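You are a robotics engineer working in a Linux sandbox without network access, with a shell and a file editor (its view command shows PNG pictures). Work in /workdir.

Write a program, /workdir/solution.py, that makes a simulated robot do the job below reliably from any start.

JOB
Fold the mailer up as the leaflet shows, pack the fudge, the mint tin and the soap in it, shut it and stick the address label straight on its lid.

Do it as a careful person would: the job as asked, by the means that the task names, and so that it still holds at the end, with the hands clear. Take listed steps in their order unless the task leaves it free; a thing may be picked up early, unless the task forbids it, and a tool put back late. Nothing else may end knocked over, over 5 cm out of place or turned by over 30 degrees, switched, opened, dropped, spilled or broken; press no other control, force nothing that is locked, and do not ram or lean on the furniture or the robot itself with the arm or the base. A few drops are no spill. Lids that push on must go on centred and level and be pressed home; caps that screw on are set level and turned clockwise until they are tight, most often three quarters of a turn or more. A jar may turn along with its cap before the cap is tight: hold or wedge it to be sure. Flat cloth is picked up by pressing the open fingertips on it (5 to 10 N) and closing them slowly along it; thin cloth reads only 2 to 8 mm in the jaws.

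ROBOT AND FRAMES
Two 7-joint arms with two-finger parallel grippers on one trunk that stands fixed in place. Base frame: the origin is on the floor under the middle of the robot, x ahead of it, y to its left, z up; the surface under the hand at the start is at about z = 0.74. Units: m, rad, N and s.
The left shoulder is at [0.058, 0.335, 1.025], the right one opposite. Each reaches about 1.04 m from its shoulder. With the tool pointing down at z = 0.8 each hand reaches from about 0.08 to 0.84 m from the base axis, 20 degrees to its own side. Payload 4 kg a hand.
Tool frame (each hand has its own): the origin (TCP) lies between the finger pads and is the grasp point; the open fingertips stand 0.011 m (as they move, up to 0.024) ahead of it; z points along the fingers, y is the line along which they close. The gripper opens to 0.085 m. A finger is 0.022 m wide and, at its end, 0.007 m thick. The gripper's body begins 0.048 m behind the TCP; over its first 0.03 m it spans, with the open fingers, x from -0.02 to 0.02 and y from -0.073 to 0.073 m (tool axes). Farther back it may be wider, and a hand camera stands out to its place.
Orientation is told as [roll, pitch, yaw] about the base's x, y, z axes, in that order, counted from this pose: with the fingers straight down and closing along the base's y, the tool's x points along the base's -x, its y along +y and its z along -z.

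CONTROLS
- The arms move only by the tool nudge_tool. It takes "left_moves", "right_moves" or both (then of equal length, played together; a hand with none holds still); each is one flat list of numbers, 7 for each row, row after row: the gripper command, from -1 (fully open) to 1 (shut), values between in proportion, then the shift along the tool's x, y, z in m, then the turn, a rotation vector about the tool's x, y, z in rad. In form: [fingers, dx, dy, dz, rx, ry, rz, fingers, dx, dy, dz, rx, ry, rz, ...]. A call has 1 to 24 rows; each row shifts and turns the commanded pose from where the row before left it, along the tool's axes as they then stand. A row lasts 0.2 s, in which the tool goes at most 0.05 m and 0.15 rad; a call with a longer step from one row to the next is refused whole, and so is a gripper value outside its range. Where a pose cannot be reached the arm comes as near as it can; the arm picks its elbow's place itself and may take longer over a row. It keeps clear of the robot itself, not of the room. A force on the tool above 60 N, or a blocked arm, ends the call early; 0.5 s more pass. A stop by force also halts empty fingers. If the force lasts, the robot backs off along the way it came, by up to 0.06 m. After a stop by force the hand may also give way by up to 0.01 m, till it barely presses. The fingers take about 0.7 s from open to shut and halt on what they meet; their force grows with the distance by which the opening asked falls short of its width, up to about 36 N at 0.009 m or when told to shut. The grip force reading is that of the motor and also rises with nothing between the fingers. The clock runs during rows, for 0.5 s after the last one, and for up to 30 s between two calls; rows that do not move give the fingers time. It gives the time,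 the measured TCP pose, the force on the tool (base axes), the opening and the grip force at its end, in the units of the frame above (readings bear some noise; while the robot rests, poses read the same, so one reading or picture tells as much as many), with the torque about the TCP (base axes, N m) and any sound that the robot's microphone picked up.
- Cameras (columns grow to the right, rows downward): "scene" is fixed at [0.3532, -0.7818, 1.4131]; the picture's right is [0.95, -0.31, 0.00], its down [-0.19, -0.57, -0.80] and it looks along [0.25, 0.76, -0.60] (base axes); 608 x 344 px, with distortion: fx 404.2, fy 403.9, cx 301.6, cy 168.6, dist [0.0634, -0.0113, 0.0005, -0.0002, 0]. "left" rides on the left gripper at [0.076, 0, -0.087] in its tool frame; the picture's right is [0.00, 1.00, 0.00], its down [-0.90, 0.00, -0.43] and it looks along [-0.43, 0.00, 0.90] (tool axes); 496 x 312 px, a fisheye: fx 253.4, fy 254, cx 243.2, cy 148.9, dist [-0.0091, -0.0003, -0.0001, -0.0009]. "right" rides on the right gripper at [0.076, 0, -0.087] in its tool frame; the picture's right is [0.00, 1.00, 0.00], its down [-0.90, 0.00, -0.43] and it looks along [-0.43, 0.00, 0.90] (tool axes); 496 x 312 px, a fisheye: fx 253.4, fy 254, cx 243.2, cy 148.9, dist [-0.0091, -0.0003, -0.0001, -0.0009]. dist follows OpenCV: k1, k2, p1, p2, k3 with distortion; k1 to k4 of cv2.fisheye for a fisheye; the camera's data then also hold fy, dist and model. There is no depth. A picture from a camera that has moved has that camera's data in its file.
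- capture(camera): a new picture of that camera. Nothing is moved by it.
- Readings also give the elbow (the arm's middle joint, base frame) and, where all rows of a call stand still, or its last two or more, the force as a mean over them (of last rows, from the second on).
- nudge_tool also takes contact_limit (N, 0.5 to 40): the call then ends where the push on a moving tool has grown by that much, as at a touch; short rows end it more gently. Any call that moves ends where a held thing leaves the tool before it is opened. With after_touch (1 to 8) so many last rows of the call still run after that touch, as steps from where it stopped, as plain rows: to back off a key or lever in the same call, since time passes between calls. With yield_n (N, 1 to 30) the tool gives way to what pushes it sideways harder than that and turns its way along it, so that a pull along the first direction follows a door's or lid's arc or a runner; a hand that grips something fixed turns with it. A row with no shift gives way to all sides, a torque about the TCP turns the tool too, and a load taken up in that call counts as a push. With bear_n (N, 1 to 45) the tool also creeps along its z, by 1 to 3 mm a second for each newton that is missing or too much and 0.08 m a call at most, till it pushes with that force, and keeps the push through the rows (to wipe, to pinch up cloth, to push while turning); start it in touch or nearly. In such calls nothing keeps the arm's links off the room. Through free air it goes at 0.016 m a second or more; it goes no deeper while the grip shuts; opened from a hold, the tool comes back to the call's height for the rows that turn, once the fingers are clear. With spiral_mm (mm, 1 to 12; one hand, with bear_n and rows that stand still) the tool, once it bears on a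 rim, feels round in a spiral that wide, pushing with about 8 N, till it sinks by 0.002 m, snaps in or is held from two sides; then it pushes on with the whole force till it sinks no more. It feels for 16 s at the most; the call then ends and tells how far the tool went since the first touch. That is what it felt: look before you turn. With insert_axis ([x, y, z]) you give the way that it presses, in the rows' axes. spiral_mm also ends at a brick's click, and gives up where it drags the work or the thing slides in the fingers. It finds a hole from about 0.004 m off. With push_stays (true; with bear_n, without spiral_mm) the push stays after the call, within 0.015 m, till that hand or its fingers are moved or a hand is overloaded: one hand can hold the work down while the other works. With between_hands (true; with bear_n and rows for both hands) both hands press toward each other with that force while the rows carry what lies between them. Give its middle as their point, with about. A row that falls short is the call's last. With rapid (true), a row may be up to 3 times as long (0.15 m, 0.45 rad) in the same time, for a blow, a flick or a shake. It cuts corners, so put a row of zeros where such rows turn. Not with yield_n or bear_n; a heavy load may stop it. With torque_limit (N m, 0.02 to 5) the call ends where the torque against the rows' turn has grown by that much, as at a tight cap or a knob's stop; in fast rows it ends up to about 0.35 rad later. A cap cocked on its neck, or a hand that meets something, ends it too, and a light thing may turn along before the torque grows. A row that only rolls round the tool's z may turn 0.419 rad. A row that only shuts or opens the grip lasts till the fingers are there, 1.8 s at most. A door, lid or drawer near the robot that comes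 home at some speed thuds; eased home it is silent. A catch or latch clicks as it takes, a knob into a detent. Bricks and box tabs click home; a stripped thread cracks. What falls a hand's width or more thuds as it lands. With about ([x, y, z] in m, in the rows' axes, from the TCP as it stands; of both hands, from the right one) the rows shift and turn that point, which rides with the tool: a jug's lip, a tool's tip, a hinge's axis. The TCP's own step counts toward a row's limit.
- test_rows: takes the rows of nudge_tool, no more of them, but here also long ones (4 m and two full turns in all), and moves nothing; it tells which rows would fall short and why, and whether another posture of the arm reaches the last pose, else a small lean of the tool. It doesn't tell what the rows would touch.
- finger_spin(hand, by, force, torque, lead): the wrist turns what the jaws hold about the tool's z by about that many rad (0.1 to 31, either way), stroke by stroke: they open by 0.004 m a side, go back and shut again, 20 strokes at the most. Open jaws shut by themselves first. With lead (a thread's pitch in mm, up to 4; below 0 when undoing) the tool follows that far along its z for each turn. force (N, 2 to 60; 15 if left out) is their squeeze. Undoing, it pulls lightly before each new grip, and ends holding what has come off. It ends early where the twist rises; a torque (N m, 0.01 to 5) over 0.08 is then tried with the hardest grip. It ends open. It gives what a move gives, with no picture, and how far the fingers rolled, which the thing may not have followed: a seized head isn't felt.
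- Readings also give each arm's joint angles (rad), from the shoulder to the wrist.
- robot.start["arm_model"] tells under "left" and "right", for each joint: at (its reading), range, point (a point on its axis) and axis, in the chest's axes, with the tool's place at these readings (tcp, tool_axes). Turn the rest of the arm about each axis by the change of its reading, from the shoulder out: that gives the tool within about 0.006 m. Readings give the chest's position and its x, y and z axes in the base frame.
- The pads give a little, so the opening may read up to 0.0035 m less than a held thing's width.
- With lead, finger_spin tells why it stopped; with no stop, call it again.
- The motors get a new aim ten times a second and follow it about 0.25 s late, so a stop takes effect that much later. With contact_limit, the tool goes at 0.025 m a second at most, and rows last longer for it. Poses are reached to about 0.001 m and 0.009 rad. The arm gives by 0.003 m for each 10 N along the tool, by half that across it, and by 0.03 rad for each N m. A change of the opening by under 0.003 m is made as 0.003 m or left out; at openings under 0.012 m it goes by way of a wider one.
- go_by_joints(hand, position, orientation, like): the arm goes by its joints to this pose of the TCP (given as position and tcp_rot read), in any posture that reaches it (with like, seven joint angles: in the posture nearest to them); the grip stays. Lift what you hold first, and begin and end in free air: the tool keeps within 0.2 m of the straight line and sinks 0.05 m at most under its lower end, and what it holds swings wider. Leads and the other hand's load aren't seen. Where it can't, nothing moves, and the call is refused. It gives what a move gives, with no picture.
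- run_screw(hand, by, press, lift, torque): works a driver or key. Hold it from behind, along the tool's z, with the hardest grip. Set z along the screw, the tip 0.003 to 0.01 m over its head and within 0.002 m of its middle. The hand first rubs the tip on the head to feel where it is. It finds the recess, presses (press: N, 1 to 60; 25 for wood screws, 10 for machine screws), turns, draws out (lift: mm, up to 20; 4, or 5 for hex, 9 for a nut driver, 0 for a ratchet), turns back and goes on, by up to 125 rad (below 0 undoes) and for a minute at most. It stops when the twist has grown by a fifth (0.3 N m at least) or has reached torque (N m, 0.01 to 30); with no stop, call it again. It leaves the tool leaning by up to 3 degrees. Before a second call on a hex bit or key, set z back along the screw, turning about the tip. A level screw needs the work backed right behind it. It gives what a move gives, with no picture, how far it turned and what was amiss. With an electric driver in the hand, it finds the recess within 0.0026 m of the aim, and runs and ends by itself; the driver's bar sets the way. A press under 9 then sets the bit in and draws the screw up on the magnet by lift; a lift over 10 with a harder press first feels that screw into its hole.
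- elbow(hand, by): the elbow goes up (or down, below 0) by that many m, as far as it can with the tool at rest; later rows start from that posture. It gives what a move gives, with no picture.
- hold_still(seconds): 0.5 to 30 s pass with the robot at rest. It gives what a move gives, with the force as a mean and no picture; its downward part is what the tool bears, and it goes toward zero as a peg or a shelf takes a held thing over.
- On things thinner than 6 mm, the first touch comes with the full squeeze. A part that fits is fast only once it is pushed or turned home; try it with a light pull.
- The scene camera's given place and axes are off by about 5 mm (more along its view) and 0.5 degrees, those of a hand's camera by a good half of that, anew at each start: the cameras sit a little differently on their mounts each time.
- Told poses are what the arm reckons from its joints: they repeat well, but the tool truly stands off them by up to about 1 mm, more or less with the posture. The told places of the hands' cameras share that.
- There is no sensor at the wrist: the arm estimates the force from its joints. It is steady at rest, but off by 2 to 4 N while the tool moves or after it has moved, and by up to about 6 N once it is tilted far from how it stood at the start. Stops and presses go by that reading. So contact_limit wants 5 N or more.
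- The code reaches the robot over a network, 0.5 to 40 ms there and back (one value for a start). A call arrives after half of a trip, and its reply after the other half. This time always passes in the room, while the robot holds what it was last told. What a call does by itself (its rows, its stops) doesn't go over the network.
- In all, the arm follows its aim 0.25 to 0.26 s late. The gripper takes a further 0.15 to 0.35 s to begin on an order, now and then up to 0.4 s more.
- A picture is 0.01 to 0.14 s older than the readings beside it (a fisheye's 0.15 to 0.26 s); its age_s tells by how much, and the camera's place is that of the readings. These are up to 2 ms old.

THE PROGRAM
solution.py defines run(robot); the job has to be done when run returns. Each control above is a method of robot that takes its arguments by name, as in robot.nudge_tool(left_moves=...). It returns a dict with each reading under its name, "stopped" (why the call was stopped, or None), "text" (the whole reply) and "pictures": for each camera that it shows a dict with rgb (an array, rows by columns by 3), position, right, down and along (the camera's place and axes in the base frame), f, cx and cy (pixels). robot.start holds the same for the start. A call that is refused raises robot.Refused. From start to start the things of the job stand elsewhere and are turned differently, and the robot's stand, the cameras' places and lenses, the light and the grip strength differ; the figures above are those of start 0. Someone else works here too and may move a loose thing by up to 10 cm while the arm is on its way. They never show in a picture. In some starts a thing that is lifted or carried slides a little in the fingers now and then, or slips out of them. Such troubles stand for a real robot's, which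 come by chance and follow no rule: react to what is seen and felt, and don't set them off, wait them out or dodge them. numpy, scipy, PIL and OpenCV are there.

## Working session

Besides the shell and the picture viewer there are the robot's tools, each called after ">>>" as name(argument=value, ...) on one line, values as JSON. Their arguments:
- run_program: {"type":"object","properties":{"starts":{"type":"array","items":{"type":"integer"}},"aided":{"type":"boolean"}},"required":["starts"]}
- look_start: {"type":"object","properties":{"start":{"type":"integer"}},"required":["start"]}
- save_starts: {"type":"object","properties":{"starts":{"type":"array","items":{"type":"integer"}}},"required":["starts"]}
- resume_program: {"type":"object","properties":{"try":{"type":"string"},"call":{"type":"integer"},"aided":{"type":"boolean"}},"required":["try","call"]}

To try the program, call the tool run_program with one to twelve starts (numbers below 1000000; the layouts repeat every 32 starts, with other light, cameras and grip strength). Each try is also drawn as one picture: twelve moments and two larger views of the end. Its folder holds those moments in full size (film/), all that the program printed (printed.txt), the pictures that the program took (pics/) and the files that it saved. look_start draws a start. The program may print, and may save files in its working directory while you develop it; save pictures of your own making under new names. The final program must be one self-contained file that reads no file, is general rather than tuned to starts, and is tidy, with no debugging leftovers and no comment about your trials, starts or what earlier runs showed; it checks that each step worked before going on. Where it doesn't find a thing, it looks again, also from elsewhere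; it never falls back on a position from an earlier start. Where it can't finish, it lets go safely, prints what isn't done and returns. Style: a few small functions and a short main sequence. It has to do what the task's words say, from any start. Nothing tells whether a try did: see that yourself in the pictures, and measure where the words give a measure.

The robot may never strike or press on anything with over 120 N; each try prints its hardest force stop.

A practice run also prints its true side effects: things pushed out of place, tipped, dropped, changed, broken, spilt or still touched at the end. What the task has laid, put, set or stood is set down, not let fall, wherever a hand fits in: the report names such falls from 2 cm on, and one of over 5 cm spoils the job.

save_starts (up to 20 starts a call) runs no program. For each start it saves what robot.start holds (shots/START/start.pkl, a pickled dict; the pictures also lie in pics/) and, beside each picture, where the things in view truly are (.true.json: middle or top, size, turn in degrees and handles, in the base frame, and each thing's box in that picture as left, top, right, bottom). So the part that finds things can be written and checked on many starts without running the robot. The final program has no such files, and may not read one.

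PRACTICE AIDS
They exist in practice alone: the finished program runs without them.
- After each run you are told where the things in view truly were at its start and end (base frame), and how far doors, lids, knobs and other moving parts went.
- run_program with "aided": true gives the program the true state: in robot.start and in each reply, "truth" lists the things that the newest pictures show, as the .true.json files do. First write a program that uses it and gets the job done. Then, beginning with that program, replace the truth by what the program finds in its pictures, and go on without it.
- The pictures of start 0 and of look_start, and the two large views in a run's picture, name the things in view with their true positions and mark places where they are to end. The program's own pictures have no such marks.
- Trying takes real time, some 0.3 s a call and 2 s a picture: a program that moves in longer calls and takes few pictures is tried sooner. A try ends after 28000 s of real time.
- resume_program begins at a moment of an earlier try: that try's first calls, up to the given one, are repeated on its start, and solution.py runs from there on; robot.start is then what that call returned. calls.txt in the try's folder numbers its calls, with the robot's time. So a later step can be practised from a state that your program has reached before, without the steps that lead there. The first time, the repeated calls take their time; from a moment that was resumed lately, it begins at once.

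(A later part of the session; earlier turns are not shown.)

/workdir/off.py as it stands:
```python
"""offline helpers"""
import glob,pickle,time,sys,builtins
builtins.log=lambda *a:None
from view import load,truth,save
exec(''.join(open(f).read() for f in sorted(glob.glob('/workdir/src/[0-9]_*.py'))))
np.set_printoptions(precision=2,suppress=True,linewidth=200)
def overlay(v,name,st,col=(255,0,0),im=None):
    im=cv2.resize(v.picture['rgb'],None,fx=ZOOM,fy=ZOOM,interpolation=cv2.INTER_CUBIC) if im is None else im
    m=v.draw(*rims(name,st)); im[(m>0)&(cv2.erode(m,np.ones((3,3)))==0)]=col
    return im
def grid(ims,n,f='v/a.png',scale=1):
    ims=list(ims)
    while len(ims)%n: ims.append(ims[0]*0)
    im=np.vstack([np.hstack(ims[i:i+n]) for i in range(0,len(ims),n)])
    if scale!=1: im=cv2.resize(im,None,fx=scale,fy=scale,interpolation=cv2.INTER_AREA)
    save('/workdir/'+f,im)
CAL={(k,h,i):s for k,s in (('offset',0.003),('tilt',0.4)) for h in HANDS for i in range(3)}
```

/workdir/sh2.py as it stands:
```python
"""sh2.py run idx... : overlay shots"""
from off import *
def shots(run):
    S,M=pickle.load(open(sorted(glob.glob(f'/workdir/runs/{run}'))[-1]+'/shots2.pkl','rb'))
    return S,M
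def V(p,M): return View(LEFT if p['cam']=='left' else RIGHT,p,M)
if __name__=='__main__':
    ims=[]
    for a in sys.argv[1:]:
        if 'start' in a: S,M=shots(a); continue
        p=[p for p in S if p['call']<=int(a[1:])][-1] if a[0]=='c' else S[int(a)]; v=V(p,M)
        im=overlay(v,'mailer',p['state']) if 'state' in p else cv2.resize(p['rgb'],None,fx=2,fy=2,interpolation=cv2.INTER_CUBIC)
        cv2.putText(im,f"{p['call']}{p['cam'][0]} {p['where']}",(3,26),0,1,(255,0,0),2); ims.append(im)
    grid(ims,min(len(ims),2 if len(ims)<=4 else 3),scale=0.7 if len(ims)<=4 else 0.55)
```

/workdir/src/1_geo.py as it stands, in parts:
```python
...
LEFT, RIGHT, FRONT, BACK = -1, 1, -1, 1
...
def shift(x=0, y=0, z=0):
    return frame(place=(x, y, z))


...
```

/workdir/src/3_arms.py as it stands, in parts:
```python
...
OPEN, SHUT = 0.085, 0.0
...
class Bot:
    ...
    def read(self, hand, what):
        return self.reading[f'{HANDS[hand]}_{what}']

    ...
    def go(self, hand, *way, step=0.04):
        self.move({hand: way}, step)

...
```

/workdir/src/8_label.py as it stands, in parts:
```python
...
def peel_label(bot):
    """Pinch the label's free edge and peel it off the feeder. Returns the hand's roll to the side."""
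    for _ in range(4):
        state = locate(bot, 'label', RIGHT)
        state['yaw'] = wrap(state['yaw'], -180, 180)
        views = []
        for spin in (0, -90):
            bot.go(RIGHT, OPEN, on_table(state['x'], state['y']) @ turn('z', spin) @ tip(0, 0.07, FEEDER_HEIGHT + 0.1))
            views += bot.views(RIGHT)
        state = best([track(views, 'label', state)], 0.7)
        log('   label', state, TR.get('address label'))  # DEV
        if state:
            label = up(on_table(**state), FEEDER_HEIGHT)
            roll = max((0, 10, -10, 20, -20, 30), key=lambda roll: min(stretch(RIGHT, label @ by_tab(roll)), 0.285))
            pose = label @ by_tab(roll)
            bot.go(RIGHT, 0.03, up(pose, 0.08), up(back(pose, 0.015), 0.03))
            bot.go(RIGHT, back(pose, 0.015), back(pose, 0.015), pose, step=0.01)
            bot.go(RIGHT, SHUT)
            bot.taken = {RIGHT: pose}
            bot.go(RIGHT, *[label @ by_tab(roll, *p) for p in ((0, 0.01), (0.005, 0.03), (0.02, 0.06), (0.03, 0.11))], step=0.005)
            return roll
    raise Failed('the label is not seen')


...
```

View /workdir/runs/056_start6/film.png

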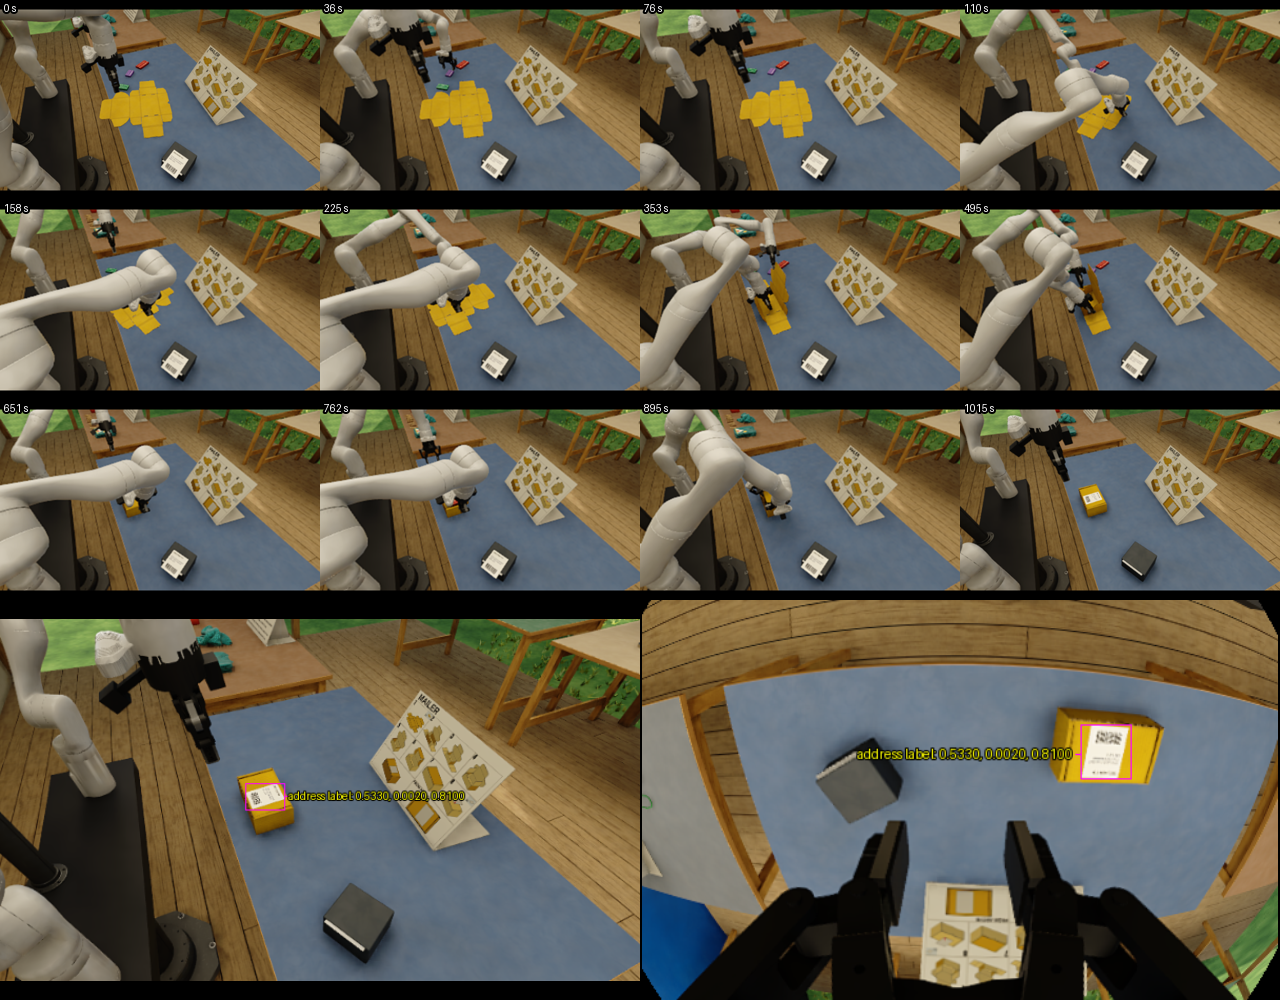

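```bash
cd /workdir && cp -r src src_056 && grep -E "pick|set_down|pack:|shut_lid|peel|press|stick" runs/056_start6/moves.txt | grep -v "^ \|locate" | sed 's/ J[-0-9.,]*//g; s/<[a-z_<>]*:[0-9]*//' | awk 'NF>3' | awk '{printf "%s; ", $0} END{print ""}' | cut -c1-5000; python3 sh2.py 056_start6 c430 c436 c460 c466 c551 c569
```

```text
380 make_room:587 t655 l:e-1,-0,-0 F-0,0,-1 w40 g0 Rbe=90; 386 pick:547 t664 l:e-0,1,0 F-2,-0,0 w70 g0; 389 pick:547 t667 l:e-0,1,0 F-2,1,0 w70 g0; 392 pick:551 t668 l:e0,-0,-0 F-1,1,1 w70 g0; 393 pick:552 t670 l:e0,-0,-0 F-0,-0,0 w70 g0; 394 pick:553 t671 l:e0,0,-1 F0,-1,1 w48 g17; 395 pick:555 t672 l:e-0,0,0 F-0,-1,-1 w48 g16; 396 pack:903 t676 l:e-1,0,1 F-0,0,-2 w48 g17; 397 look:444 t677 r:e0,-0,-0 F-1,2,-0 w40 g0; 402 pack:907 t684 l:e-0,0,-1 F-1,1,-2 w48 g16; 403 set_down:561 t685 l:e-0,0,-0 F-0,0,-0 w48 g17; 404 set_down:563 t686 l:e-0,0,-0 F-1,0,-1 w55 g0; 405 pack:909 t688 l:e-1,1,0 F-1,0,-0 w55 g0; 408 pack:911 t691 l:e-0,0,-1 F-1,-0,0 w55 g0; 409 make_room:587 t693 l:e0,0,-0 F-0,0,-1 w55 g0; 415 pick:547 t700 l:e-0,1,-0 F-1,-1,-0 w68 g0; 418 pick:547 t702 l:e0,1,-0 F0,-0,-1 w68 g0; 421 pick:551 t704 l:e0,0,-0 F-0,-1,0 w68 g0; 422 pick:552 t706 l:e0,0,-1 F-0,-0,-2 w68 g0; 423 pick:553 t707 l:e0,-0,1 F-0,0,1 w46 g20; 424 pick:555 t708 l:e-0,-0,-0 F-2,-0,-1 w46 g21; 425 pack:903 t710 l:e-0,-0,-0 F-1,-0,-2 w46 g21; 426 look:444 t711 r:e-0,1,-0 F-1,0,2 w40 g0; 431 pack:907 t718 l:e1,0,-1 F-0,0,-1 w46 g21; 432 set_down:561 t718 l:e1,0,1 F-0,0,2 w46 g21; 433 set_down:563 t720 l:e0,-0,-0 F0,-0,-1 w53 g0; 434 pack:909 t721 l:e0,0,-0 F-2,1,-2 w53 g0; 437 pack:911 t724 l:e-0,0,0 F-1,1,-2 w53 g0; 438 make_room:587 t726 l:e-0,-1,-0 F-1,1,-0 w53 g0; 444 pick:547 t735 l:e1,-1,1 F-2,0,-1 w76 g0; 445 pick:547 t737 l:e1,-1,1 F-1,0,-0 w76 g0; 448 pick:547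 t739 l:e1,-1,0 F-1,-0,-1 w76 g0; 451 pick:551 t741 l:e0,-0,1 F-2,-1,-0 w76 g0; 452 pick:552 t742 l:e-0,-1,0 F-1,1,-1 w76 g0; 453 pick:553 t744 l:e0,-0,1 F-1,1,-0 w54 g4; 454 pick:555 t744 l:e-0,-0,0 F-0,0,-2 w54 g4; 455 pack:903 t749 l:e0,-0,1 F-1,-0,-1 w54 g4; 456 look:444 t750 r:e-0,0,-0 F1,2,2 w40 g0; 461 pack:907 t756 l:e0,-0,-0 F-2,1,-2 w54 g4; 462 set_down:561 t757 l:e1,-0,0 F-0,-0,-2 w53 g4; 463 set_down:563 t758 l:e0,-0,0 F-1,0,-1 w61 g0 | (0.529, 0.02, -89.0, 0); 464 pack:909 t759 l:e0,-0,-0 F-1,-1,-1 w61 g0; 467 pack:911 t762 l:e0,0,0 F0,0,-1 w61 g0; 516 shut_lid:989 t882 l:e-0,0,0 F-1,-0,0 w45 g0 r:e0,-0,-1 F-0,-0,0 w60 g0; 517 shut_lid:989 t887 r:e0,0,-1 F1,2,0 w60 g0; 518 shut_lid:991 t889 r:e2,-2,11 F-5,-4,22 w62 g8; 519 shut_lid:992 t891 l:e-0,-1,2 F-0,-1,1 w45 g1 T=126 Lid=10; 520 shut_lid:993 t895 l:e-0,-0,1 F0,-2,2 w46 g4 T=127 Lid=66; 521 shut_lid:994 t900 l:e0,-0,5 F0,1,9 w45 g1 Lid=91 Rfe=90 T=88; 523 shut_lid:996 t909 l:e-1,0,-25 F-2,2,-1 w44 g0 r:e26,96,-74 F-1,1,2 w60 g0 Rfe=90; 524 shut_lid:996 t910 l:e0,-0,0 F-1,-0,0 w44 g0 r:e-0,-0,-0 F-2,1,1 w60 g0 B=91; 525 look:444 t916 l:e0,-0,0 F-0,-1,-1 w44 g0 r:e0,-0,0 F-1,-1,2 w60 g0; 526 look:444 t919 r:e-0,0,-1 F-2,1,1 w60 g0; == shut_lid() call 529 t920; 533 peel_label:1035 t928 r:e0,0,0 F-1,1,1 w85 g0; 536 peel_label:1035 t932 r:e-0,0,1 F1,-0,-1 w85 g0; 539 peel_label:1043 t937 r:e0,0,-1 F-1,3,2 w30 g0; 540 peel_label:1044 t938 r:e1,-0,-1 F-0,2,2 w30 g0; 541 peel_label:1045 t940 r:e5,2,12 F2,4,20 w1 g36; 542 peel_label:1047 t945 r:e0,-0,-1 F-2,1,2 w0 g34; 543 peel_label:1047 t947 r:e1,0,-1 F-2,1,-0 w0 g35; 544 look:444 t948 l:e0,0,0 F-0,0,-1 w44 g0; 547 stick_label:1075 t954 r:e1,0,-0 F-0,1,1 w0 g34; 548 stick_label:1076 t960 r:e-0,0,-1 F-1,1,0 w0 g35; 549 label_on_lid:1055 t966 l:e0,-1,1 F-1,0,0 w85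 g0; 550 label_on_lid:1055 t968 l:e-0,0,-0 F-1,1,-1 w85 g0; 553 press:1069 t973 l:e0,-0,0 F0,0,-1 w40 g0; 554 press:1070 t974 l:e1,-1,12 F-4,4,18 w41 g4; 555 stick_label:1080 t976 r:e0,1,-0 F-1,1,-0 w12 g0; 556 stick_label:1081 t978 r:e-0,-0,-0 F-1,0,1 w12 g0; 557 stick_label:1082 t983 r:e1,1,-1 F-1,1,2 w12 g0; 558 press:1069 t984 l:e-0,0,7 F-1,0,-1 w40 g0; 559 press:1069 t985 l:e-0,-1,0 F-1,-0,0 w40 g0; 560 press:1070 t987 l:e-0,-1,11 F-6,3,19 w38 g4; 561 press:1069 t988 l:e-0,0,6 F-1,1,-1 w40 g0; 562 press:1069 t989 l:e-1,-0,-1 F-1,0,-0 w40 g0; 563 press:1070 t992 l:e1,-2,10 F-2,0,16 w32 g4 | (0.535, 0.02, -91.0, 0); 564 press:1069 t993 l:e-1,0,-0 F-2,1,-2 w38 g0; 565 press:1070 t995 l:e0,-1,13 F-6,3,18 w39 g4; 566 stick_label:1085 t996 l:e-0,-0,0 F-0,0,0 w38 g0; 567 label_on_lid:1055 t999 l:e-0,0,0 F-0,2,-0 w85 g0; == stick_label call 569 t1000; 
```

View /workdir/v/a.png

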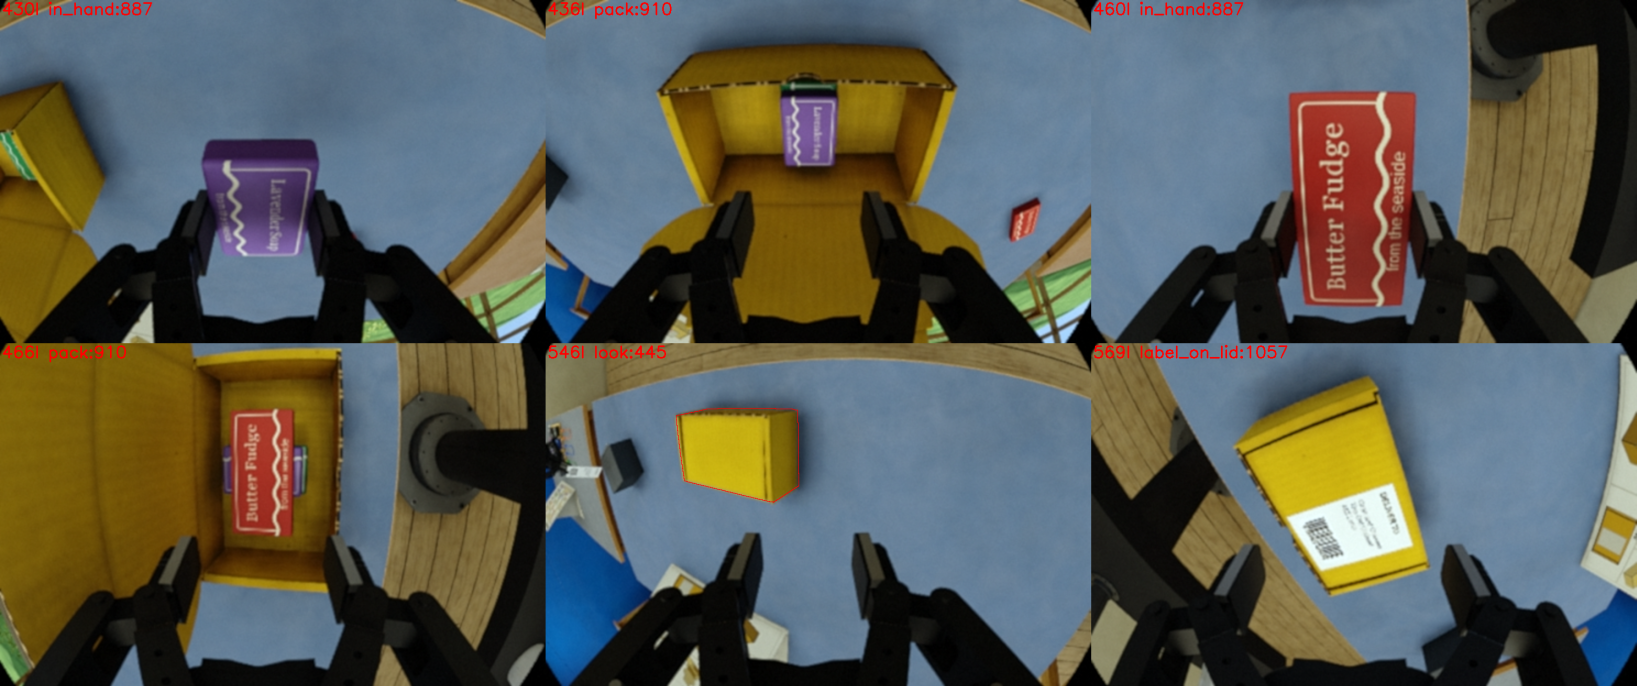

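```bash
cd /workdir && python3 - <<'EOF'
s=open('src/8_label.py').read()
s=s.replace("""            bot.go(RIGHT, SHUT)
""","""            bot.go(RIGHT, 0.016)
            bot.go(RIGHT, SHUT, pose @ shift(y=0.008), pose @ shift(y=0.008), SHUT)
""").replace("((0, 0.01), (0.005, 0.03),","((0.005, 0.015), (0.007, 0.03),")
open('src/8_label.py','w').write(s)
EOF
./mk2
```

```text
1188 lines
```

>>> run_program(starts=[64,65,67,75,83,86,88,95], aided=true)

```text
start 64: the program ran to its end; ended at 890 s after 508 calls; force stops 0; side effects: none; picture: runs/057_start64/film.png
truly, at the start (base frame, m): mailer middle [0.63, -0.033, 0.741], turned 138.0 degrees; fudge middle [0.671, 0.251, 0.748], turned -102.0 degrees; mailer inside top [0.627, -0.036, 0.743], turned 138.0 degrees; mint tin middle [0.567, 0.365, 0.748], turned -136.0 degrees; soap middle [0.501, 0.246, 0.748], turned 88.0 degrees; address label middle [0.684, -0.423, 0.816], turned -108.0 degrees; mailer lid middle [0.504, -0.17, 0.741], turned to -0.0 degrees (shut 90.0, open 0.0); mailer tuck flap middle [0.445, -0.235, 0.741], turned to -0.0 degrees (shut 90.0, open 0.0); mailer left lid wing middle [0.587, -0.246, 0.741], turned to 0.0 degrees (shut 90.0, open 0.0); mailer back wall middle [0.566, -0.102, 0.741], turned to -0.0 degrees (shut 90.0, open 0.0); mailer right lid wing middle [0.421, -0.094, 0.741], turned to 0.0 degrees (shut 90.0, open 0.0); mailer left back ear middle [0.657, -0.183, 0.741], turned to 0.0 degrees (shut 90.0, open 0.0); mailer right back ear middle [0.478, -0.019, 0.741], turned to 0.0 degrees (shut 90.0, open 0.0); mailer left outer wall middle [0.728, -0.123, 0.741], turned to -0.0 degrees (shut 90.0, open 0.0); mailer right inner wall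 middle [0.476, 0.108, 0.741], turned to 0.0 degrees (shut 90.0, open 0.0); mailer left wall top middle [0.756, -0.148, 0.741], turned to 0.0 degrees (shut 90.0, open 0.0)
truly, at the end (base frame, m): mailer middle [0.522, 0.023, 0.741], turned -91.0 degrees; fudge middle [0.527, 0.025, 0.783], turned -92.0 degrees; mint tin middle [0.527, 0.024, 0.751], turned 178.0 degrees; soap middle [0.531, 0.022, 0.767], turned -2.0 degrees; address label middle [0.684, -0.423, 0.816], turned -108.0 degrees
truly, parts that move: mailer lid turns from 90 (shut) to 0 (open) degrees: -0 at the start, -3.4 to 68 on the way, 41.1 at the end; mailer tuck flap turns from 90 (shut) to 0 (open) degrees: -0 at the start, -0 to 130.6 on the way, 75.6 at the end; mailer left lid wing turns from 90 (shut) to 0 (open) degrees: 0 at the start, -2.6 to 163 on the way, 89.5 at the end; mailer back wall turns from 90 (shut) to 0 (open) degrees: -0 at the start, -0 to 143.7 on the way, 90.9 at the end; mailer right lid wing turns from 90 (shut) to 0 (open) degrees: 0 at the start, 0 to 161.3 on the way, 91.4 at the end; mailer left back ear turns from 90 (shut) to 0 (open) degrees: 0 at the start, -17.4 to 152.5 on the way, 89.5 at the end; mailer right back ear turns from 90 (shut) to 0 (open) degrees: 0 at the start, -5.3 to 153 on the way, 89.5 at the end; mailer left outer wall turns from 90 (shut) to 0 (open) degrees: -0 at the start, -0 to 90.5 on the way, 89.6 at the end
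Stopped: shut lid did not work. Not done: shut mailer, stick label

start 65: the program ran to its end; ended at 254 s after 147 calls; force stops 0; side effects: none; picture: runs/057_start65/film.png
truly, at the start (base frame, m): mailer middle [0.562, 0.082, 0.741], turned -173.0 degrees; fudge middle [0.675, 0.445, 0.748], turned -35.0 degrees; mailer inside top [0.563, 0.078, 0.743], turned -173.0 degrees; mint tin middle [0.504, 0.554, 0.748], turned -167.0 degrees; soap middle [0.436, 0.397, 0.748], turned -156.0 degrees; address label middle [0.431, -0.327, 0.816], turned -65.0 degrees; mailer right inner wall middle [0.356, 0.058, 0.741], turned to -0.0 degrees (shut 90.0, open 0.0); mailer right wall top middle [0.393, 0.062, 0.741], turned to -0.0 degrees (shut 90.0, open 0.0); mailer right back ear middle [0.453, -0.024, 0.741], turned to 0.0 degrees (shut 90.0, open 0.0); mailer right outer wall middle [0.43, 0.066, 0.741], turned to -0.0 degrees (shut 90.0, open 0.0); mailer right lid wing middle [0.472, -0.116, 0.741], turned to 0.0 degrees (shut 90.0, open 0.0); mailer right front ear middle [0.431, 0.159, 0.741], turned to -0.0 degrees (shut 90.0, open 0.0); mailer back wall middle [0.573, -0.011, 0.741], turned to -0.0 degrees (shut 90.0, open 0.0); mailer lid middle [0.584, -0.102, 0.741], turned to -0.0 degrees (shut 90.0, open 0.0); mailer front wall middle [0.552, 0.174, 0.741], turned to 0.0 degrees (shut 90.0, open 0.0); label feeder middle [0.461, -0.313, 0.777], turned -65.0 degrees
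truly, at the end (base frame, m): mailer middle [0.513, 0.156, 0.742], turned -87.0 degrees; fudge middle [0.675, 0.445, 0.748], turned -35.0 degrees; mailer inside top [0.517, 0.157, 0.743], turned -87.0 degrees; mint tin middle [0.504, 0.554, 0.748], turned -167.0 degrees; soap middle [0.403, 0.507, 0.748], turned -156.0 degrees; address label middle [0.431, -0.327, 0.816], turned -65.0 degrees
truly, parts that move: mailer right inner wall turns from 90 (shut) to 0 (open) degrees: -0 at the start, -0.1 to -0 on the way, -0.1 at the end; mailer right wall top turns from 90 (shut) to 0 (open) degrees: -0 at the start, -0 to 0.5 on the way, 0.4 at the end; mailer right back ear turns from 90 (shut) to 0 (open) degrees: 0 at the start, 0 to 0.1 on the way, 0.1 at the end; mailer right outer wall turns from 90 (shut) to 0 (open) degrees: -0 at the start, -0 to 0.3 on the way, -0 at the end; mailer right lid wing turns from 90 (shut) to 0 (open) degrees: 0 at the start, 0 to 0.1 on the way, 0.1 at the end; mailer right front ear turns from 90 (shut) to 0 (open) degrees: -0 at the start, -0 to 0.1 on the way, 0 at the end; mailer back wall turns from 90 (shut) to 0 (open) degrees: -0 at the start, -0 to -0 on the way, 0 at the end; mailer lid turns from 90 (shut) to 0 (open) degrees: -0 at the start, -0 to -0 on the way, -0 at the end
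Stopped: raise front did not work. Not done: fold tray, pack goods, shut mailer, stick label

start 67: the program ran to its end; ended at 422 s after 234 calls; force stops 0; side effects: none; picture: runs/057_start67/film.png
truly, at the start (base frame, m): mailer middle [0.498, -0.136, 0.741], turned -15.0 degrees; fudge middle [0.607, 0.387, 0.748], turned -107.0 degrees; mailer inside top [0.499, -0.132, 0.743], turned -15.0 degrees; mint tin middle [0.424, 0.188, 0.748], turned 91.0 degrees; soap middle [0.361, 0.407, 0.748], turned -178.0 degrees; address label middle [0.475, -0.386, 0.816], turned -121.0 degrees; mailer back wall middle [0.522, -0.045, 0.741], turned to -0.0 degrees (shut 90.0, open 0.0); mailer right outer wall middle [0.627, -0.17, 0.741], turned to -0.0 degrees (shut 90.0, open 0.0); mailer front wall middle [0.475, -0.226, 0.741], turned to 0.0 degrees (shut 90.0, open 0.0); mailer right back ear middle [0.639, -0.077, 0.741], turned to 0.0 degrees (shut 90.0, open 0.0); mailer right front ear middle [0.592, -0.256, 0.741], turned to -0.0 degrees (shut 90.0, open 0.0); mailer right wall top middle [0.664, -0.179, 0.741], turned to 0.0 degrees (shut 90.0, open 0.0); mailer left outer wall middle [0.37, -0.103, 0.741], turned to -0.0 degrees (shut 90.0, open 0.0); mailer left back ear middle [0.404, -0.016, 0.741], turned to 0.0 degrees (shut 90.0, open 0.0); mailer lid middle [0.545, 0.043, 0.741], turned to -0.0 degrees (shut 90.0, open 0.0); mailer left front ear middle [0.358, -0.195, 0.741], turned to -0.0 degrees (shut 90.0, open 0.0)
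truly, at the end (base frame, m): mailer middle [0.503, 0.049, 0.741], turned -93.0 degrees; fudge middle [0.632, 0.387, 0.748], turned -107.0 degrees; mailer inside top [0.507, 0.049, 0.743], turned -93.0 degrees; mint tin middle [0.465, 0.448, 0.748], turned 91.0 degrees; soap middle [0.361, 0.407, 0.748], turned -178.0 degrees; address label middle [0.475, -0.386, 0.816], turned -121.0 degrees; mailer left lid wing middle [0.592, 0.157, 0.866], turned to 0.1 degrees (shut 90.0, open 0.0); mailer tuck flap middle [0.603, 0.043, 0.952], turned to 0.0 degrees (shut 90.0, open 0.0); mailer right lid wing middle [0.58, -0.068, 0.866], turned to 0.0 degrees (shut 90.0, open 0.0)
truly, parts that move: mailer back wall turns from 90 (shut) to 0 (open) degrees: -0 at the start, -0 to 143.3 on the way, 79 at the end; mailer right outer wall turns from 90 (shut) to 0 (open) degrees: -0 at the start, -0 to 0.5 on the way, 0 at the end; mailer front wall turns from 90 (shut) to 0 (open) degrees: 0 at the start, -0.1 to 116.5 on the way, 68.1 at the end; mailer right back ear turns from 90 (shut) to 0 (open) degrees: 0 at the start, -3.6 to 150.8 on the way, 89.2 at the end; mailer right front ear turns from 90 (shut) to 0 (open) degrees: -0 at the start, -0 to 150.8 on the way, 88.9 at the end; mailer right wall top turns from 90 (shut) to 0 (open) degrees: 0 at the start, 0 to 0.2 on the way, 0.2 at the end; mailer left outer wall turns from 90 (shut) to 0 (open) degrees: -0 at the start, -0 to 0.9 on the way, 0.2 at the end; mailer left back ear turns from 90 (shut) to 0 (open) degrees: 0 at the start, -17.6 to 151.1 on the way, 89.2 at the end
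Stopped: pull upright did not work. Not done: fold tray, pack goods, shut mailer, stick label

start 75: the program ran to its end; ended at 1012 s after 556 calls; force stops 0; side effects: none; picture: runs/057_start75/film.png
truly, at the start (base frame, m): mailer middle [0.583, 0.173, 0.741], turned -59.0 degrees; fudge middle [0.822, 0.453, 0.748], turned 68.0 degrees; mailer inside top [0.586, 0.175, 0.743], turned -59.0 degrees; mint tin middle [0.713, 0.578, 0.748], turned -95.0 degrees; soap middle [0.59, 0.565, 0.748], turned 177.0 degrees; address label middle [0.621, -0.279, 0.816], turned -108.0 degrees; mailer left inner wall middle [0.476, 0.352, 0.741], turned to 0.0 degrees (shut 90.0, open 0.0); mailer right front ear middle [0.566, 0.022, 0.741], turned to -0.0 degrees (shut 90.0, open 0.0); mailer left wall top middle [0.495, 0.32, 0.741], turned to -0.0 degrees (shut 90.0, open 0.0); mailer left back ear middle [0.599, 0.325, 0.741], turned to 0.0 degrees (shut 90.0, open 0.0); mailer left lid wing middle [0.684, 0.365, 0.741], turned to 0.0 degrees (shut 90.0, open 0.0); mailer left outer wall middle [0.514, 0.287, 0.741], turned to -0.0 degrees (shut 90.0, open 0.0); mailer front wall middle [0.503, 0.125, 0.741], turned to 0.0 degrees (shut 90.0, open 0.0); mailer right outer wall middle [0.651, 0.059, 0.741], turned to -0.0 degrees (shut 90.0, open 0.0); mailer right wall top middle [0.671, 0.027, 0.741], turned to 0.0 degrees (shut 90.0, open 0.0); mailer right inner wall middle [0.69, -0.005, 0.741], turned to 0.0 degrees (shut 90.0, open 0.0)
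truly, at the end (base frame, m): address label middle [0.537, 0.0, 0.81], turned -92.0 degrees
truly, parts that move: mailer left inner wall turns from 90 (shut) to 0 (open) degrees: 0 at the start, 0 to 154.4 on the way, 94.7 at the end; mailer right front ear turns from 90 (shut) to 0 (open) degrees: -0 at the start, -0 to 153.4 on the way, 89.5 at the end; mailer left wall top turns from 90 (shut) to 0 (open) degrees: -0 at the start, -0 to 89.8 on the way, 84.7 at the end; mailer left back ear turns from 90 (shut) to 0 (open) degrees: 0 at the start, -17.8 to 146.2 on the way, 89.5 at the end; mailer left lid wing turns from 90 (shut) to 0 (open) degrees: 0 at the start, -2.8 to 160.5 on the way, 89.2 at the end; mailer left outer wall turns from 90 (shut) to 0 (open) degrees: -0 at the start, -0 to 90.5 on the way, 89.6 at the end; mailer front wall turns from 90 (shut) to 0 (open) degrees: 0 at the start, 0 to 130.8 on the way, 89.4 at the end; mailer right outer wall turns from 90 (shut) to 0 (open) degrees: -0 at the start, -0 to 90.5 on the way, 89.6 at the end

start 83: the program ran to its end; ended at 867 s after 474 calls; force stops 0; side effects: none; picture: runs/057_start83/film.png
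truly, at the start (base frame, m): mailer middle [0.55, -0.092, 0.741], turned -77.0 degrees; fudge middle [0.611, 0.241, 0.748], turned -161.0 degrees; mailer inside top [0.554, -0.091, 0.743], turned -77.0 degrees; mint tin middle [0.575, 0.364, 0.748], turned 138.0 degrees; soap middle [0.728, 0.177, 0.748], turned 177.0 degrees; address label middle [0.718, -0.457, 0.816], turned -52.0 degrees; mailer right front ear middle [0.488, -0.231, 0.741], turned to -0.0 degrees (shut 90.0, open 0.0); mailer right outer wall middle [0.58, -0.222, 0.741], turned to -0.0 degrees (shut 90.0, open 0.0); mailer right wall top middle [0.588, -0.259, 0.741], turned to 0.0 degrees (shut 90.0, open 0.0); mailer front wall middle [0.46, -0.113, 0.741], turned to 0.0 degrees (shut 90.0, open 0.0); mailer right inner wall middle [0.597, -0.295, 0.741], turned to 0.0 degrees (shut 90.0, open 0.0); mailer left inner wall middle [0.504, 0.111, 0.741], turned to 0.0 degrees (shut 90.0, open 0.0); mailer left wall top middle [0.512, 0.075, 0.741], turned to 0.0 degrees (shut 90.0, open 0.0); mailer right back ear middle [0.667, -0.19, 0.741], turned to 0.0 degrees (shut 90.0, open 0.0); mailer left outer wall middle [0.521, 0.038, 0.741], turned to -0.0 degrees (shut 90.0, open 0.0); mailer back wall middle [0.642, -0.071, 0.741], turned to -0.0 degrees (shut 90.0, open 0.0)
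truly, at the end (base frame, m): mailer middle [0.523, 0.026, 0.741], turned -91.0 degrees; fudge middle [0.531, 0.025, 0.783], turned 90.0 degrees; mint tin middle [0.534, 0.024, 0.751], turned -2.0 degrees; soap middle [0.531, 0.024, 0.767], turned 179.0 degrees; address label middle [0.718, -0.457, 0.816], turned -52.0 degrees
truly, parts that move: mailer right front ear turns from 90 (shut) to 0 (open) degrees: -0 at the start, -0 to 153.3 on the way, 89.5 at the end; mailer right outer wall turns from 90 (shut) to 0 (open) degrees: -0 at the start, -0 to 90.5 on the way, 89.6 at the end; mailer right wall top turns from 90 (shut) to 0 (open) degrees: 0 at the start, 0 to 92.9 on the way, 88.8 at the end; mailer front wall turns from 90 (shut) to 0 (open) degrees: 0 at the start, 0 to 133.3 on the way, 89.9 at the end; mailer right inner wall turns from 90 (shut) to 0 (open) degrees: 0 at the start, 0 to 154.8 on the way, 90.6 at the end; mailer left inner wall turns from 90 (shut) to 0 (open) degrees: 0 at the start, 0 to 154.4 on the way, 102.3 at the end; mailer left wall top turns from 90 (shut) to 0 (open) degrees: 0 at the start, 0 to 83.5 on the way, 76.9 at the end; mailer right back ear turns from 90 (shut) to 0 (open) degrees: 0 at the start, -6 to 152.9 on the way, 89.5 at the end
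Stopped: shut lid did not work. Not done: shut mailer, stick label

start 86: the program ran to its end; ended at 800 s after 452 calls; force stops 0; side effects: none; picture: runs/057_start86/film.png
truly, at the start (base frame, m): mailer middle [0.519, -0.096, 0.741], turned -101.0 degrees; fudge middle [0.762, 0.332, 0.748], turned 163.0 degrees; mailer inside top [0.523, -0.097, 0.743], turned -101.0 degrees; mint tin middle [0.61, 0.315, 0.748], turned 33.0 degrees; soap middle [0.802, 0.153, 0.748], turned 66.0 degrees; address label middle [0.694, -0.358, 0.816], turned -111.0 degrees; mailer right outer wall middle [0.493, -0.227, 0.741], turned to -0.0 degrees (shut 90.0, open 0.0); mailer right wall top middle [0.486, -0.264, 0.741], turned to 0.0 degrees (shut 90.0, open 0.0); mailer right inner wall middle [0.478, -0.3, 0.741], turned to 0.0 degrees (shut 90.0, open 0.0); mailer right back ear middle [0.586, -0.233, 0.741], turned to 0.0 degrees (shut 90.0, open 0.0); mailer right front ear middle [0.405, -0.197, 0.741], turned to -0.0 degrees (shut 90.0, open 0.0); mailer back wall middle [0.611, -0.115, 0.741], turned to -0.0 degrees (shut 90.0, open 0.0); mailer front wall middle [0.428, -0.078, 0.741], turned to 0.0 degrees (shut 90.0, open 0.0); mailer right lid wing middle [0.679, -0.243, 0.741], turned to 0.0 degrees (shut 90.0, open 0.0); mailer lid middle [0.701, -0.133, 0.741], turned to -0.0 degrees (shut 90.0, open 0.0); label feeder middle [0.724, -0.37, 0.777], turned -111.0 degrees
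truly, at the end (base frame, m): mailer middle [0.528, 0.021, 0.741], turned -89.0 degrees; fudge middle [0.535, 0.022, 0.783], turned 91.0 degrees; mint tin middle [0.534, 0.021, 0.751], turned 0.0 degrees; soap middle [0.537, 0.023, 0.767], turned 0.0 degrees; address label middle [0.694, -0.358, 0.816], turned -111.0 degrees; mailer tuck flap middle [0.562, 0.021, 0.94], turned to 62.2 degrees (shut 90.0, open 0.0); mailer right lid wing middle [0.59, -0.091, 0.868], turned to 0.0 degrees (shut 90.0, open 0.0); mailer left lid wing middle [0.588, 0.134, 0.868], turned to -1.4 degrees (shut 90.0, open 0.0)
truly, parts that move: mailer right outer wall turns from 90 (shut) to 0 (open) degrees: -0 at the start, -0 to 90.5 on the way, 89.6 at the end; mailer right wall top turns from 90 (shut) to 0 (open) degrees: 0 at the start, 0 to 91.9 on the way, 88.6 at the end; mailer right inner wall turns from 90 (shut) to 0 (open) degrees: 0 at the start, 0 to 154.7 on the way, 90.8 at the end; mailer right back ear turns from 90 (shut) to 0 (open) degrees: 0 at the start, -5.7 to 154.2 on the way, 89.5 at the end; mailer right front ear turns from 90 (shut) to 0 (open) degrees: -0 at the start, -0 to 154 on the way, 89.5 at the end; mailer back wall turns from 90 (shut) to 0 (open) degrees: -0 at the start, -0 to 143.8 on the way, 89.5 at the end; mailer front wall turns from 90 (shut) to 0 (open) degrees: 0 at the start, 0 to 133.6 on the way, 89.7 at the end; mailer right lid wing turns from 90 (shut) to 0 (open) degrees: 0 at the start, 0 to 0 on the way, 0 at the end
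Stopped: fold flap did not work. Not done: shut mailer, stick label

start 88: the program ran to its end; ended at 107 s after 78 calls; force stops 0; side effects: none; picture: runs/057_start88/film.png
truly, at the start (base frame, m): mailer middle [0.644, 0.153, 0.741], turned 153.0 degrees; fudge middle [0.644, 0.436, 0.748], turned 161.0 degrees; mailer inside top [0.642, 0.149, 0.743], turned 153.0 degrees; mint tin middle [0.411, 0.462, 0.748], turned 83.0 degrees; soap middle [0.47, 0.358, 0.748], turned 134.0 degrees; address label middle [0.429, -0.294, 0.816], turned -115.0 degrees; mailer right lid wing middle [0.459, 0.04, 0.741], turned to 0.0 degrees (shut 90.0, open 0.0); mailer right inner wall middle [0.459, 0.248, 0.741], turned to 0.0 degrees (shut 90.0, open 0.0); mailer tuck flap middle [0.519, -0.09, 0.741], turned to -0.0 degrees (shut 90.0, open 0.0); mailer right wall top middle [0.492, 0.231, 0.741], turned to 0.0 degrees (shut 90.0, open 0.0); mailer right front ear middle [0.579, 0.29, 0.741], turned to -0.0 degrees (shut 90.0, open 0.0); mailer lid middle [0.559, -0.012, 0.741], turned to -0.0 degrees (shut 90.0, open 0.0); mailer right outer wall middle [0.526, 0.214, 0.741], turned to -0.0 degrees (shut 90.0, open 0.0); mailer right back ear middle [0.494, 0.127, 0.741], turned to 0.0 degrees (shut 90.0, open 0.0); label feeder middle [0.459, -0.308, 0.777], turned -115.0 degrees; mailer back wall middle [0.601, 0.07, 0.741], turned to -0.0 degrees (shut 90.0, open 0.0)
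truly, at the end (base frame, m): mailer middle [0.644, 0.153, 0.741], turned 153.0 degrees; fudge middle [0.644, 0.436, 0.748], turned 161.0 degrees; mailer inside top [0.642, 0.149, 0.743], turned 153.0 degrees; mint tin middle [0.405, 0.508, 0.748], turned 83.0 degrees; soap middle [0.47, 0.358, 0.748], turned 134.0 degrees; address label middle [0.429, -0.294, 0.816], turned -115.0 degrees
truly, parts that move: mailer right lid wing turns from 90 (shut) to 0 (open) degrees: 0 at the start, 0 to 0 on the way, 0 at the end; mailer right inner wall turns from 90 (shut) to 0 (open) degrees: 0 at the start, 0 to 0 on the way, 0 at the end; mailer tuck flap turns from 90 (shut) to 0 (open) degrees: -0 at the start, -0 to -0 on the way, -0 at the end; mailer right wall top turns from 90 (shut) to 0 (open) degrees: 0 at the start, 0 to 0 on the way, 0 at the end; mailer right front ear turns from 90 (shut) to 0 (open) degrees: -0 at the start, -0 to -0 on the way, -0 at the end; mailer lid turns from 90 (shut) to 0 (open) degrees: -0 at the start, -0 to -0 on the way, -0 at the end; mailer right outer wall turns from 90 (shut) to 0 (open) degrees: -0 at the start, -0 to -0 on the way, -0 at the end; mailer right back ear turns from 90 (shut) to 0 (open) degrees: 0 at the start, 0 to 0 on the way, 0 at the end
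Stopped: the soap is not seen. Not done: lay out, fold tray, pack goods, shut mailer, stick label

start 95: the program ran to its end; ended at 856 s after 484 calls; force stops 0; side effects: none; picture: runs/057_start95/film.png
truly, at the start (base frame, m): mailer middle [0.521, 0.024, 0.741], turned -84.0 degrees; fudge middle [0.61, 0.47, 0.748], turned -145.0 degrees; mailer inside top [0.525, 0.024, 0.743], turned -84.0 degrees; mint tin middle [0.766, 0.346, 0.748], turned -19.0 degrees; soap middle [0.628, 0.313, 0.748], turned -59.0 degrees; address label middle [0.651, -0.248, 0.816], turned -116.0 degrees; mailer right front ear middle [0.442, -0.106, 0.741], turned to -0.0 degrees (shut 90.0, open 0.0); mailer front wall middle [0.429, 0.014, 0.741], turned to 0.0 degrees (shut 90.0, open 0.0); mailer right outer wall middle [0.535, -0.108, 0.741], turned to -0.0 degrees (shut 90.0, open 0.0); mailer right wall top middle [0.539, -0.146, 0.741], turned to 0.0 degrees (shut 90.0, open 0.0); mailer right inner wall middle [0.543, -0.183, 0.741], turned to 0.0 degrees (shut 90.0, open 0.0); mailer right back ear middle [0.626, -0.087, 0.741], turned to 0.0 degrees (shut 90.0, open 0.0); mailer back wall middle [0.615, 0.034, 0.741], turned to -0.0 degrees (shut 90.0, open 0.0); mailer left front ear middle [0.417, 0.135, 0.741], turned to -0.0 degrees (shut 90.0, open 0.0); mailer left inner wall middle [0.5, 0.231, 0.741], turned to 0.0 degrees (shut 90.0, open 0.0); mailer left outer wall middle [0.508, 0.156, 0.741], turned to -0.0 degrees (shut 90.0, open 0.0)
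truly, at the end (base frame, m): mailer middle [0.531, 0.022, 0.741], turned -90.0 degrees; fudge middle [0.537, 0.021, 0.783], turned -91.0 degrees; mint tin middle [0.538, 0.023, 0.751], turned 179.0 degrees; soap middle [0.536, 0.022, 0.767], turned 179.0 degrees; address label middle [0.651, -0.248, 0.816], turned -116.0 degrees; mailer tuck flap middle [0.565, 0.021, 0.94], turned to 62.6 degrees (shut 90.0, open 0.0); mailer right lid wing middle [0.591, -0.091, 0.868], turned to 0.0 degrees (shut 90.0, open 0.0); mailer left lid wing middle [0.593, 0.134, 0.868], turned to -1.4 degrees (shut 90.0, open 0.0)
truly, parts that move: mailer right front ear turns from 90 (shut) to 0 (open) degrees: -0 at the start, -0 to 153.5 on the way, 89.5 at the end; mailer front wall turns from 90 (shut) to 0 (open) degrees: 0 at the start, 0 to 134 on the way, 89.7 at the end; mailer right outer wall turns from 90 (shut) to 0 (open) degrees: -0 at the start, -0 to 90.5 on the way, 89.6 at the end; mailer right wall top turns from 90 (shut) to 0 (open) degrees: 0 at the start, 0 to 89.2 on the way, 85.5 at the end; mailer right inner wall turns from 90 (shut) to 0 (open) degrees: 0 at the start, 0 to 154.5 on the way, 93.8 at the end; mailer right back ear turns from 90 (shut) to 0 (open) degrees: 0 at the start, -6.1 to 155.7 on the way, 89.5 at the end; mailer back wall turns from 90 (shut) to 0 (open) degrees: -0 at the start, -0 to 144 on the way, 89.5 at the end; mailer left front ear turns from 90 (shut) to 0 (open) degrees: -0 at the start, -0 to 158.4 on the way, 89.6 at the end
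Stopped: fold flap did not work. Not done: shut mailer, stick label
```

```bash
cd /workdir && cat > mv <<'EOF'
#!/bin/sh
# mv RUN from to : moves
awk -v a=$2 -v b=$3 '$1 ~ /^[0-9]+$/ {c=$1} c>=a && c<=b' /workdir/runs/$1/moves.txt | sed 's/ J[-0-9.,]*//g; s/<[a-z_<>]*:[0-9]*//; s/ t[0-9][0-9]*//; s/-0\([, ]\)/0\1/g' | awk 'NF>2' | cut -c1-170
EOF
chmod +x mv; for s in 65 67 88 86 95; do echo "### $s"; tail -9 runs/057_start$s/log.txt | head -7 | cut -c1-200; done; echo; for s in 64 65 67 75 83 86 95; do echo "# $s"; grep -A8 "hold.*raise_front" runs/057_start$s/moves.txt | grep -E "lift_edge|push_over" | sed 's/ J[-0-9.,]*//g; s/<[a-z_<>]*:[0-9]*//; s/ t[0-9][0-9]*//' | grep "|\|=" ; done
```

```text
### 65
  look 95 t140 (500,143,-86.1) q0.94 err -0.1,-0.5,-0.1
== lay_out call 95 t140
  look 111 t175 (504,147,-86.5) q0.94 err 0.4,0.3,0.5 F=-1
  look 127 t210 (509,152,-86.7) q0.95 err 0.6,0.1,0.3 F=-1
  look 143 t246 (513,157,-87.0) q0.95 err -0.1,0.6,-0.0 F=-1
FAILED run:1112 fold_tray:865 until:847 raise front did not work
   >> 145 withdraw:1103 left hand out of reach, approached as far as the arm can: row 10 (row 10: joint 5 at its end (1 is at the shoulder); short by 0.026 m and 0.052 rad)
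### 67
== fold_ears(1,) call 190 t351
  look 200 t364 (507,51,-90.4) q0.99 err -0.4,-0.2,0.6 F=60 B=83 Lfe=90/90 Lbe=101 Rfe=91/89 Rbe=98/89
== pull_upright(1,) call 200 t364
  look 210 t380 (507,50,-90.9) q0.99 err -0.4,0.3,0.1 F=70 B=81 Lfe=90/89 Lbe=103 Rfe=91/89 Rbe=98/89
  look 220 t396 (505,50,-91.7) q0.99 err -0.2,-0.0,0.3 F=70 B=79 Lfe=90/89 Lbe=104 Rfe=92/89 Rbe=98/89
  look 230 t413 (502,49,-93.0) q0.99 err -0.6,-0.1,-0.0 F=70 B=79 Lfe=90/88 Lbe=104 Rfe=92/89 Rbe=98/89
FAILED run:1112 fold_tray:870 until:847 pull upright did not work
### 88
   goods {mint tin:{x:0.4038 y:0.5052 yaw:-95.69 agreement:1} soap:{x:0.4683 y:0.3564 yaw:-52.33 agreement:0.8421} fudge:{x:0.6429 y:0.4355 yaw:-19.4 agreement:1}}
   best [0.7]
   best [0.74]
   best [0.75]
FAILED run:1112 lay_out:626 make_room:596 put_aside:576 pick:543 locate:470 the soap is not seen
   >> 77 let_go:648 left hand out of reach, approached as far as the arm can: row 3 (row 3: joint 6 at its end (1 is at the shoulder); short by 0.029 m and 0.0 rad)
   >> 78 let_go:648 right hand out of reach, approached as far as the arm can: row 3 (row 3: joint 6 at its end (1 is at the shoulder); short by 0.021 m and 0.0 rad)
### 86
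   best [0.28]
   best [0.79, 0.79]
  look 437 t757 (531,23,-89.3) q0.79 err 2.6,1.9,-0.3 Lid=-1/0 T=46/62
   best [0.29]
   best [0.85, 0.86]
  look 447 t788 (531,23,-89.2) q0.86 err 2.9,1.9,0.8 Lid=-2/-0 T=49/62
FAILED run:1112 shut_mailer:1005 until:847 fold flap did not work
### 95
   best [0.62]
   best [0.83, 0.83]
  look 469 t812 (532,22,-90.7) q0.83 err 0.2,0.3,-0.7 Lid=-1/-0 T=48/62
   best [0.21]
   best [0.84, 0.84]
  look 479 t844 (534,22,-90.1) q0.84 err 2.8,0.4,-0.1 Lid=-1/-0 T=44/63
FAILED run:1112 shut_mailer:1005 until:847 fold flap did not work

# 64
134 lift_edge:661 r:e-2,1,-1 F-7,0,2 w0 g31 | (0.501, 0.028, -90.0, 0) F=82
135 lift_edge:662 r:e0,-0,0 F-1,0,2 w0 g33 F=38
137 push_over:671 r:e-1,0,-0 F-3,-0,-1 w0 g31 F=83
138 push_over:672 r:e1,0,3 F-4,-0,6 w0 g32 F=132
139 push_over:673 F=133
# 65
100 lift_edge:661 r:e-0,0,-0 F0,1,1 w0 g36 | (0.508, 0.144, -86.0, 0)
116 lift_edge:661 r:e-1,-0,-0 F-1,1,1 w0 g36 | (0.512, 0.148, -86.0, 0)
130 lift_edge:658 r:e-0,-0,-0 F-0,0,2 w0 g35 | (0.509, 0.152, -87.0, 0)
132 lift_edge:661 r:e0,-1,-0 F0,-0,2 w0 g36 | (0.517, 0.152, -87.0, 0)
134 push_over:670 r:e0,-0,-0 F-1,1,1 w0 g36 | (0.516, 0.152, -87.0, 0)
# 67
111 lift_edge:661 r:e0,-0,-0 F-1,-0,0 w0 g18 | (0.464, 0.051, -88.0, 0) F=11
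114 push_over:671 r:e-3,-1,0 F-4,0,-1 w0 g12 | (0.477, 0.052, -88.0, 0) F=71
115 push_over:672 r:e-1,1,2 F-5,-0,5 w0 g18 F=116
# 75
87 lift_edge:661 r:e-2,0,0 F-4,-2,2 w0 g14 | (0.549, 0.16, -81.0, 0) F=81
88 lift_edge:662 r:e-0,-0,0 F-0,-1,-1 w0 g13 F=38
90 push_over:671 r:e-1,-1,-1 F-4,-2,-2 w0 g14 F=81
91 push_over:672 r:e1,1,4 F-1,-0,6 w0 g13 F=130
# 83
107 lift_edge:661 r:e-2,0,1 F-4,2,2 w0 g30 | (0.546, 0.027, -91.0, 0) F=81
108 lift_edge:662 r:e0,-1,-0 F-0,1,2 w0 g29 F=38
110 push_over:671 r:e-1,-1,-1 F-3,1,0 w0 g30 | (0.546, 0.027, -91.0, 1) F=81 B=1
111 push_over:672 r:e1,-0,3 F-2,-1,4 w0 g28 | (0.546, 0.027, -91.0, 0) F=132 B=0
112 push_over:673 F=133
# 86
119 lift_edge:661 r:e-1,0,1 F-3,-1,3 w0 g31 | (0.509, 0.074, -89.0, 0) F=83
120 lift_edge:662 r:e1,-0,-0 F-1,0,1 w0 g34 F=39
122 push_over:671 r:e0,-1,-0 F-2,-2,0 w0 g32 | (0.509, 0.074, -89.0, 1) F=82 B=1
123 push_over:672 r:e2,0,3 F-2,1,5 w0 g33 | (0.509, 0.074, -89.0, 0) F=133 B=0
# 95
109 lift_edge:658 r:e-1,-0,-1 F-0,-1,2 w0 g32 | (0.493, 0.18, -83.0, 0)
111 lift_edge:661 r:e-2,0,1 F-5,0,3 w0 g30 | (0.5, 0.181, -83.0, 0) F=83
112 lift_edge:662 r:e-0,-1,1 F-1,1,0 w0 g32 F=39
114 push_over:671 r:e-2,-1,-1 F-4,1,-2 w0 g30 | (0.5, 0.181, -83.0, 1) F=83
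115 push_over:672 r:e0,-0,3 F-4,-1,6 w0 g32 | (0.5, 0.181, -83.0, 0) F=134
```

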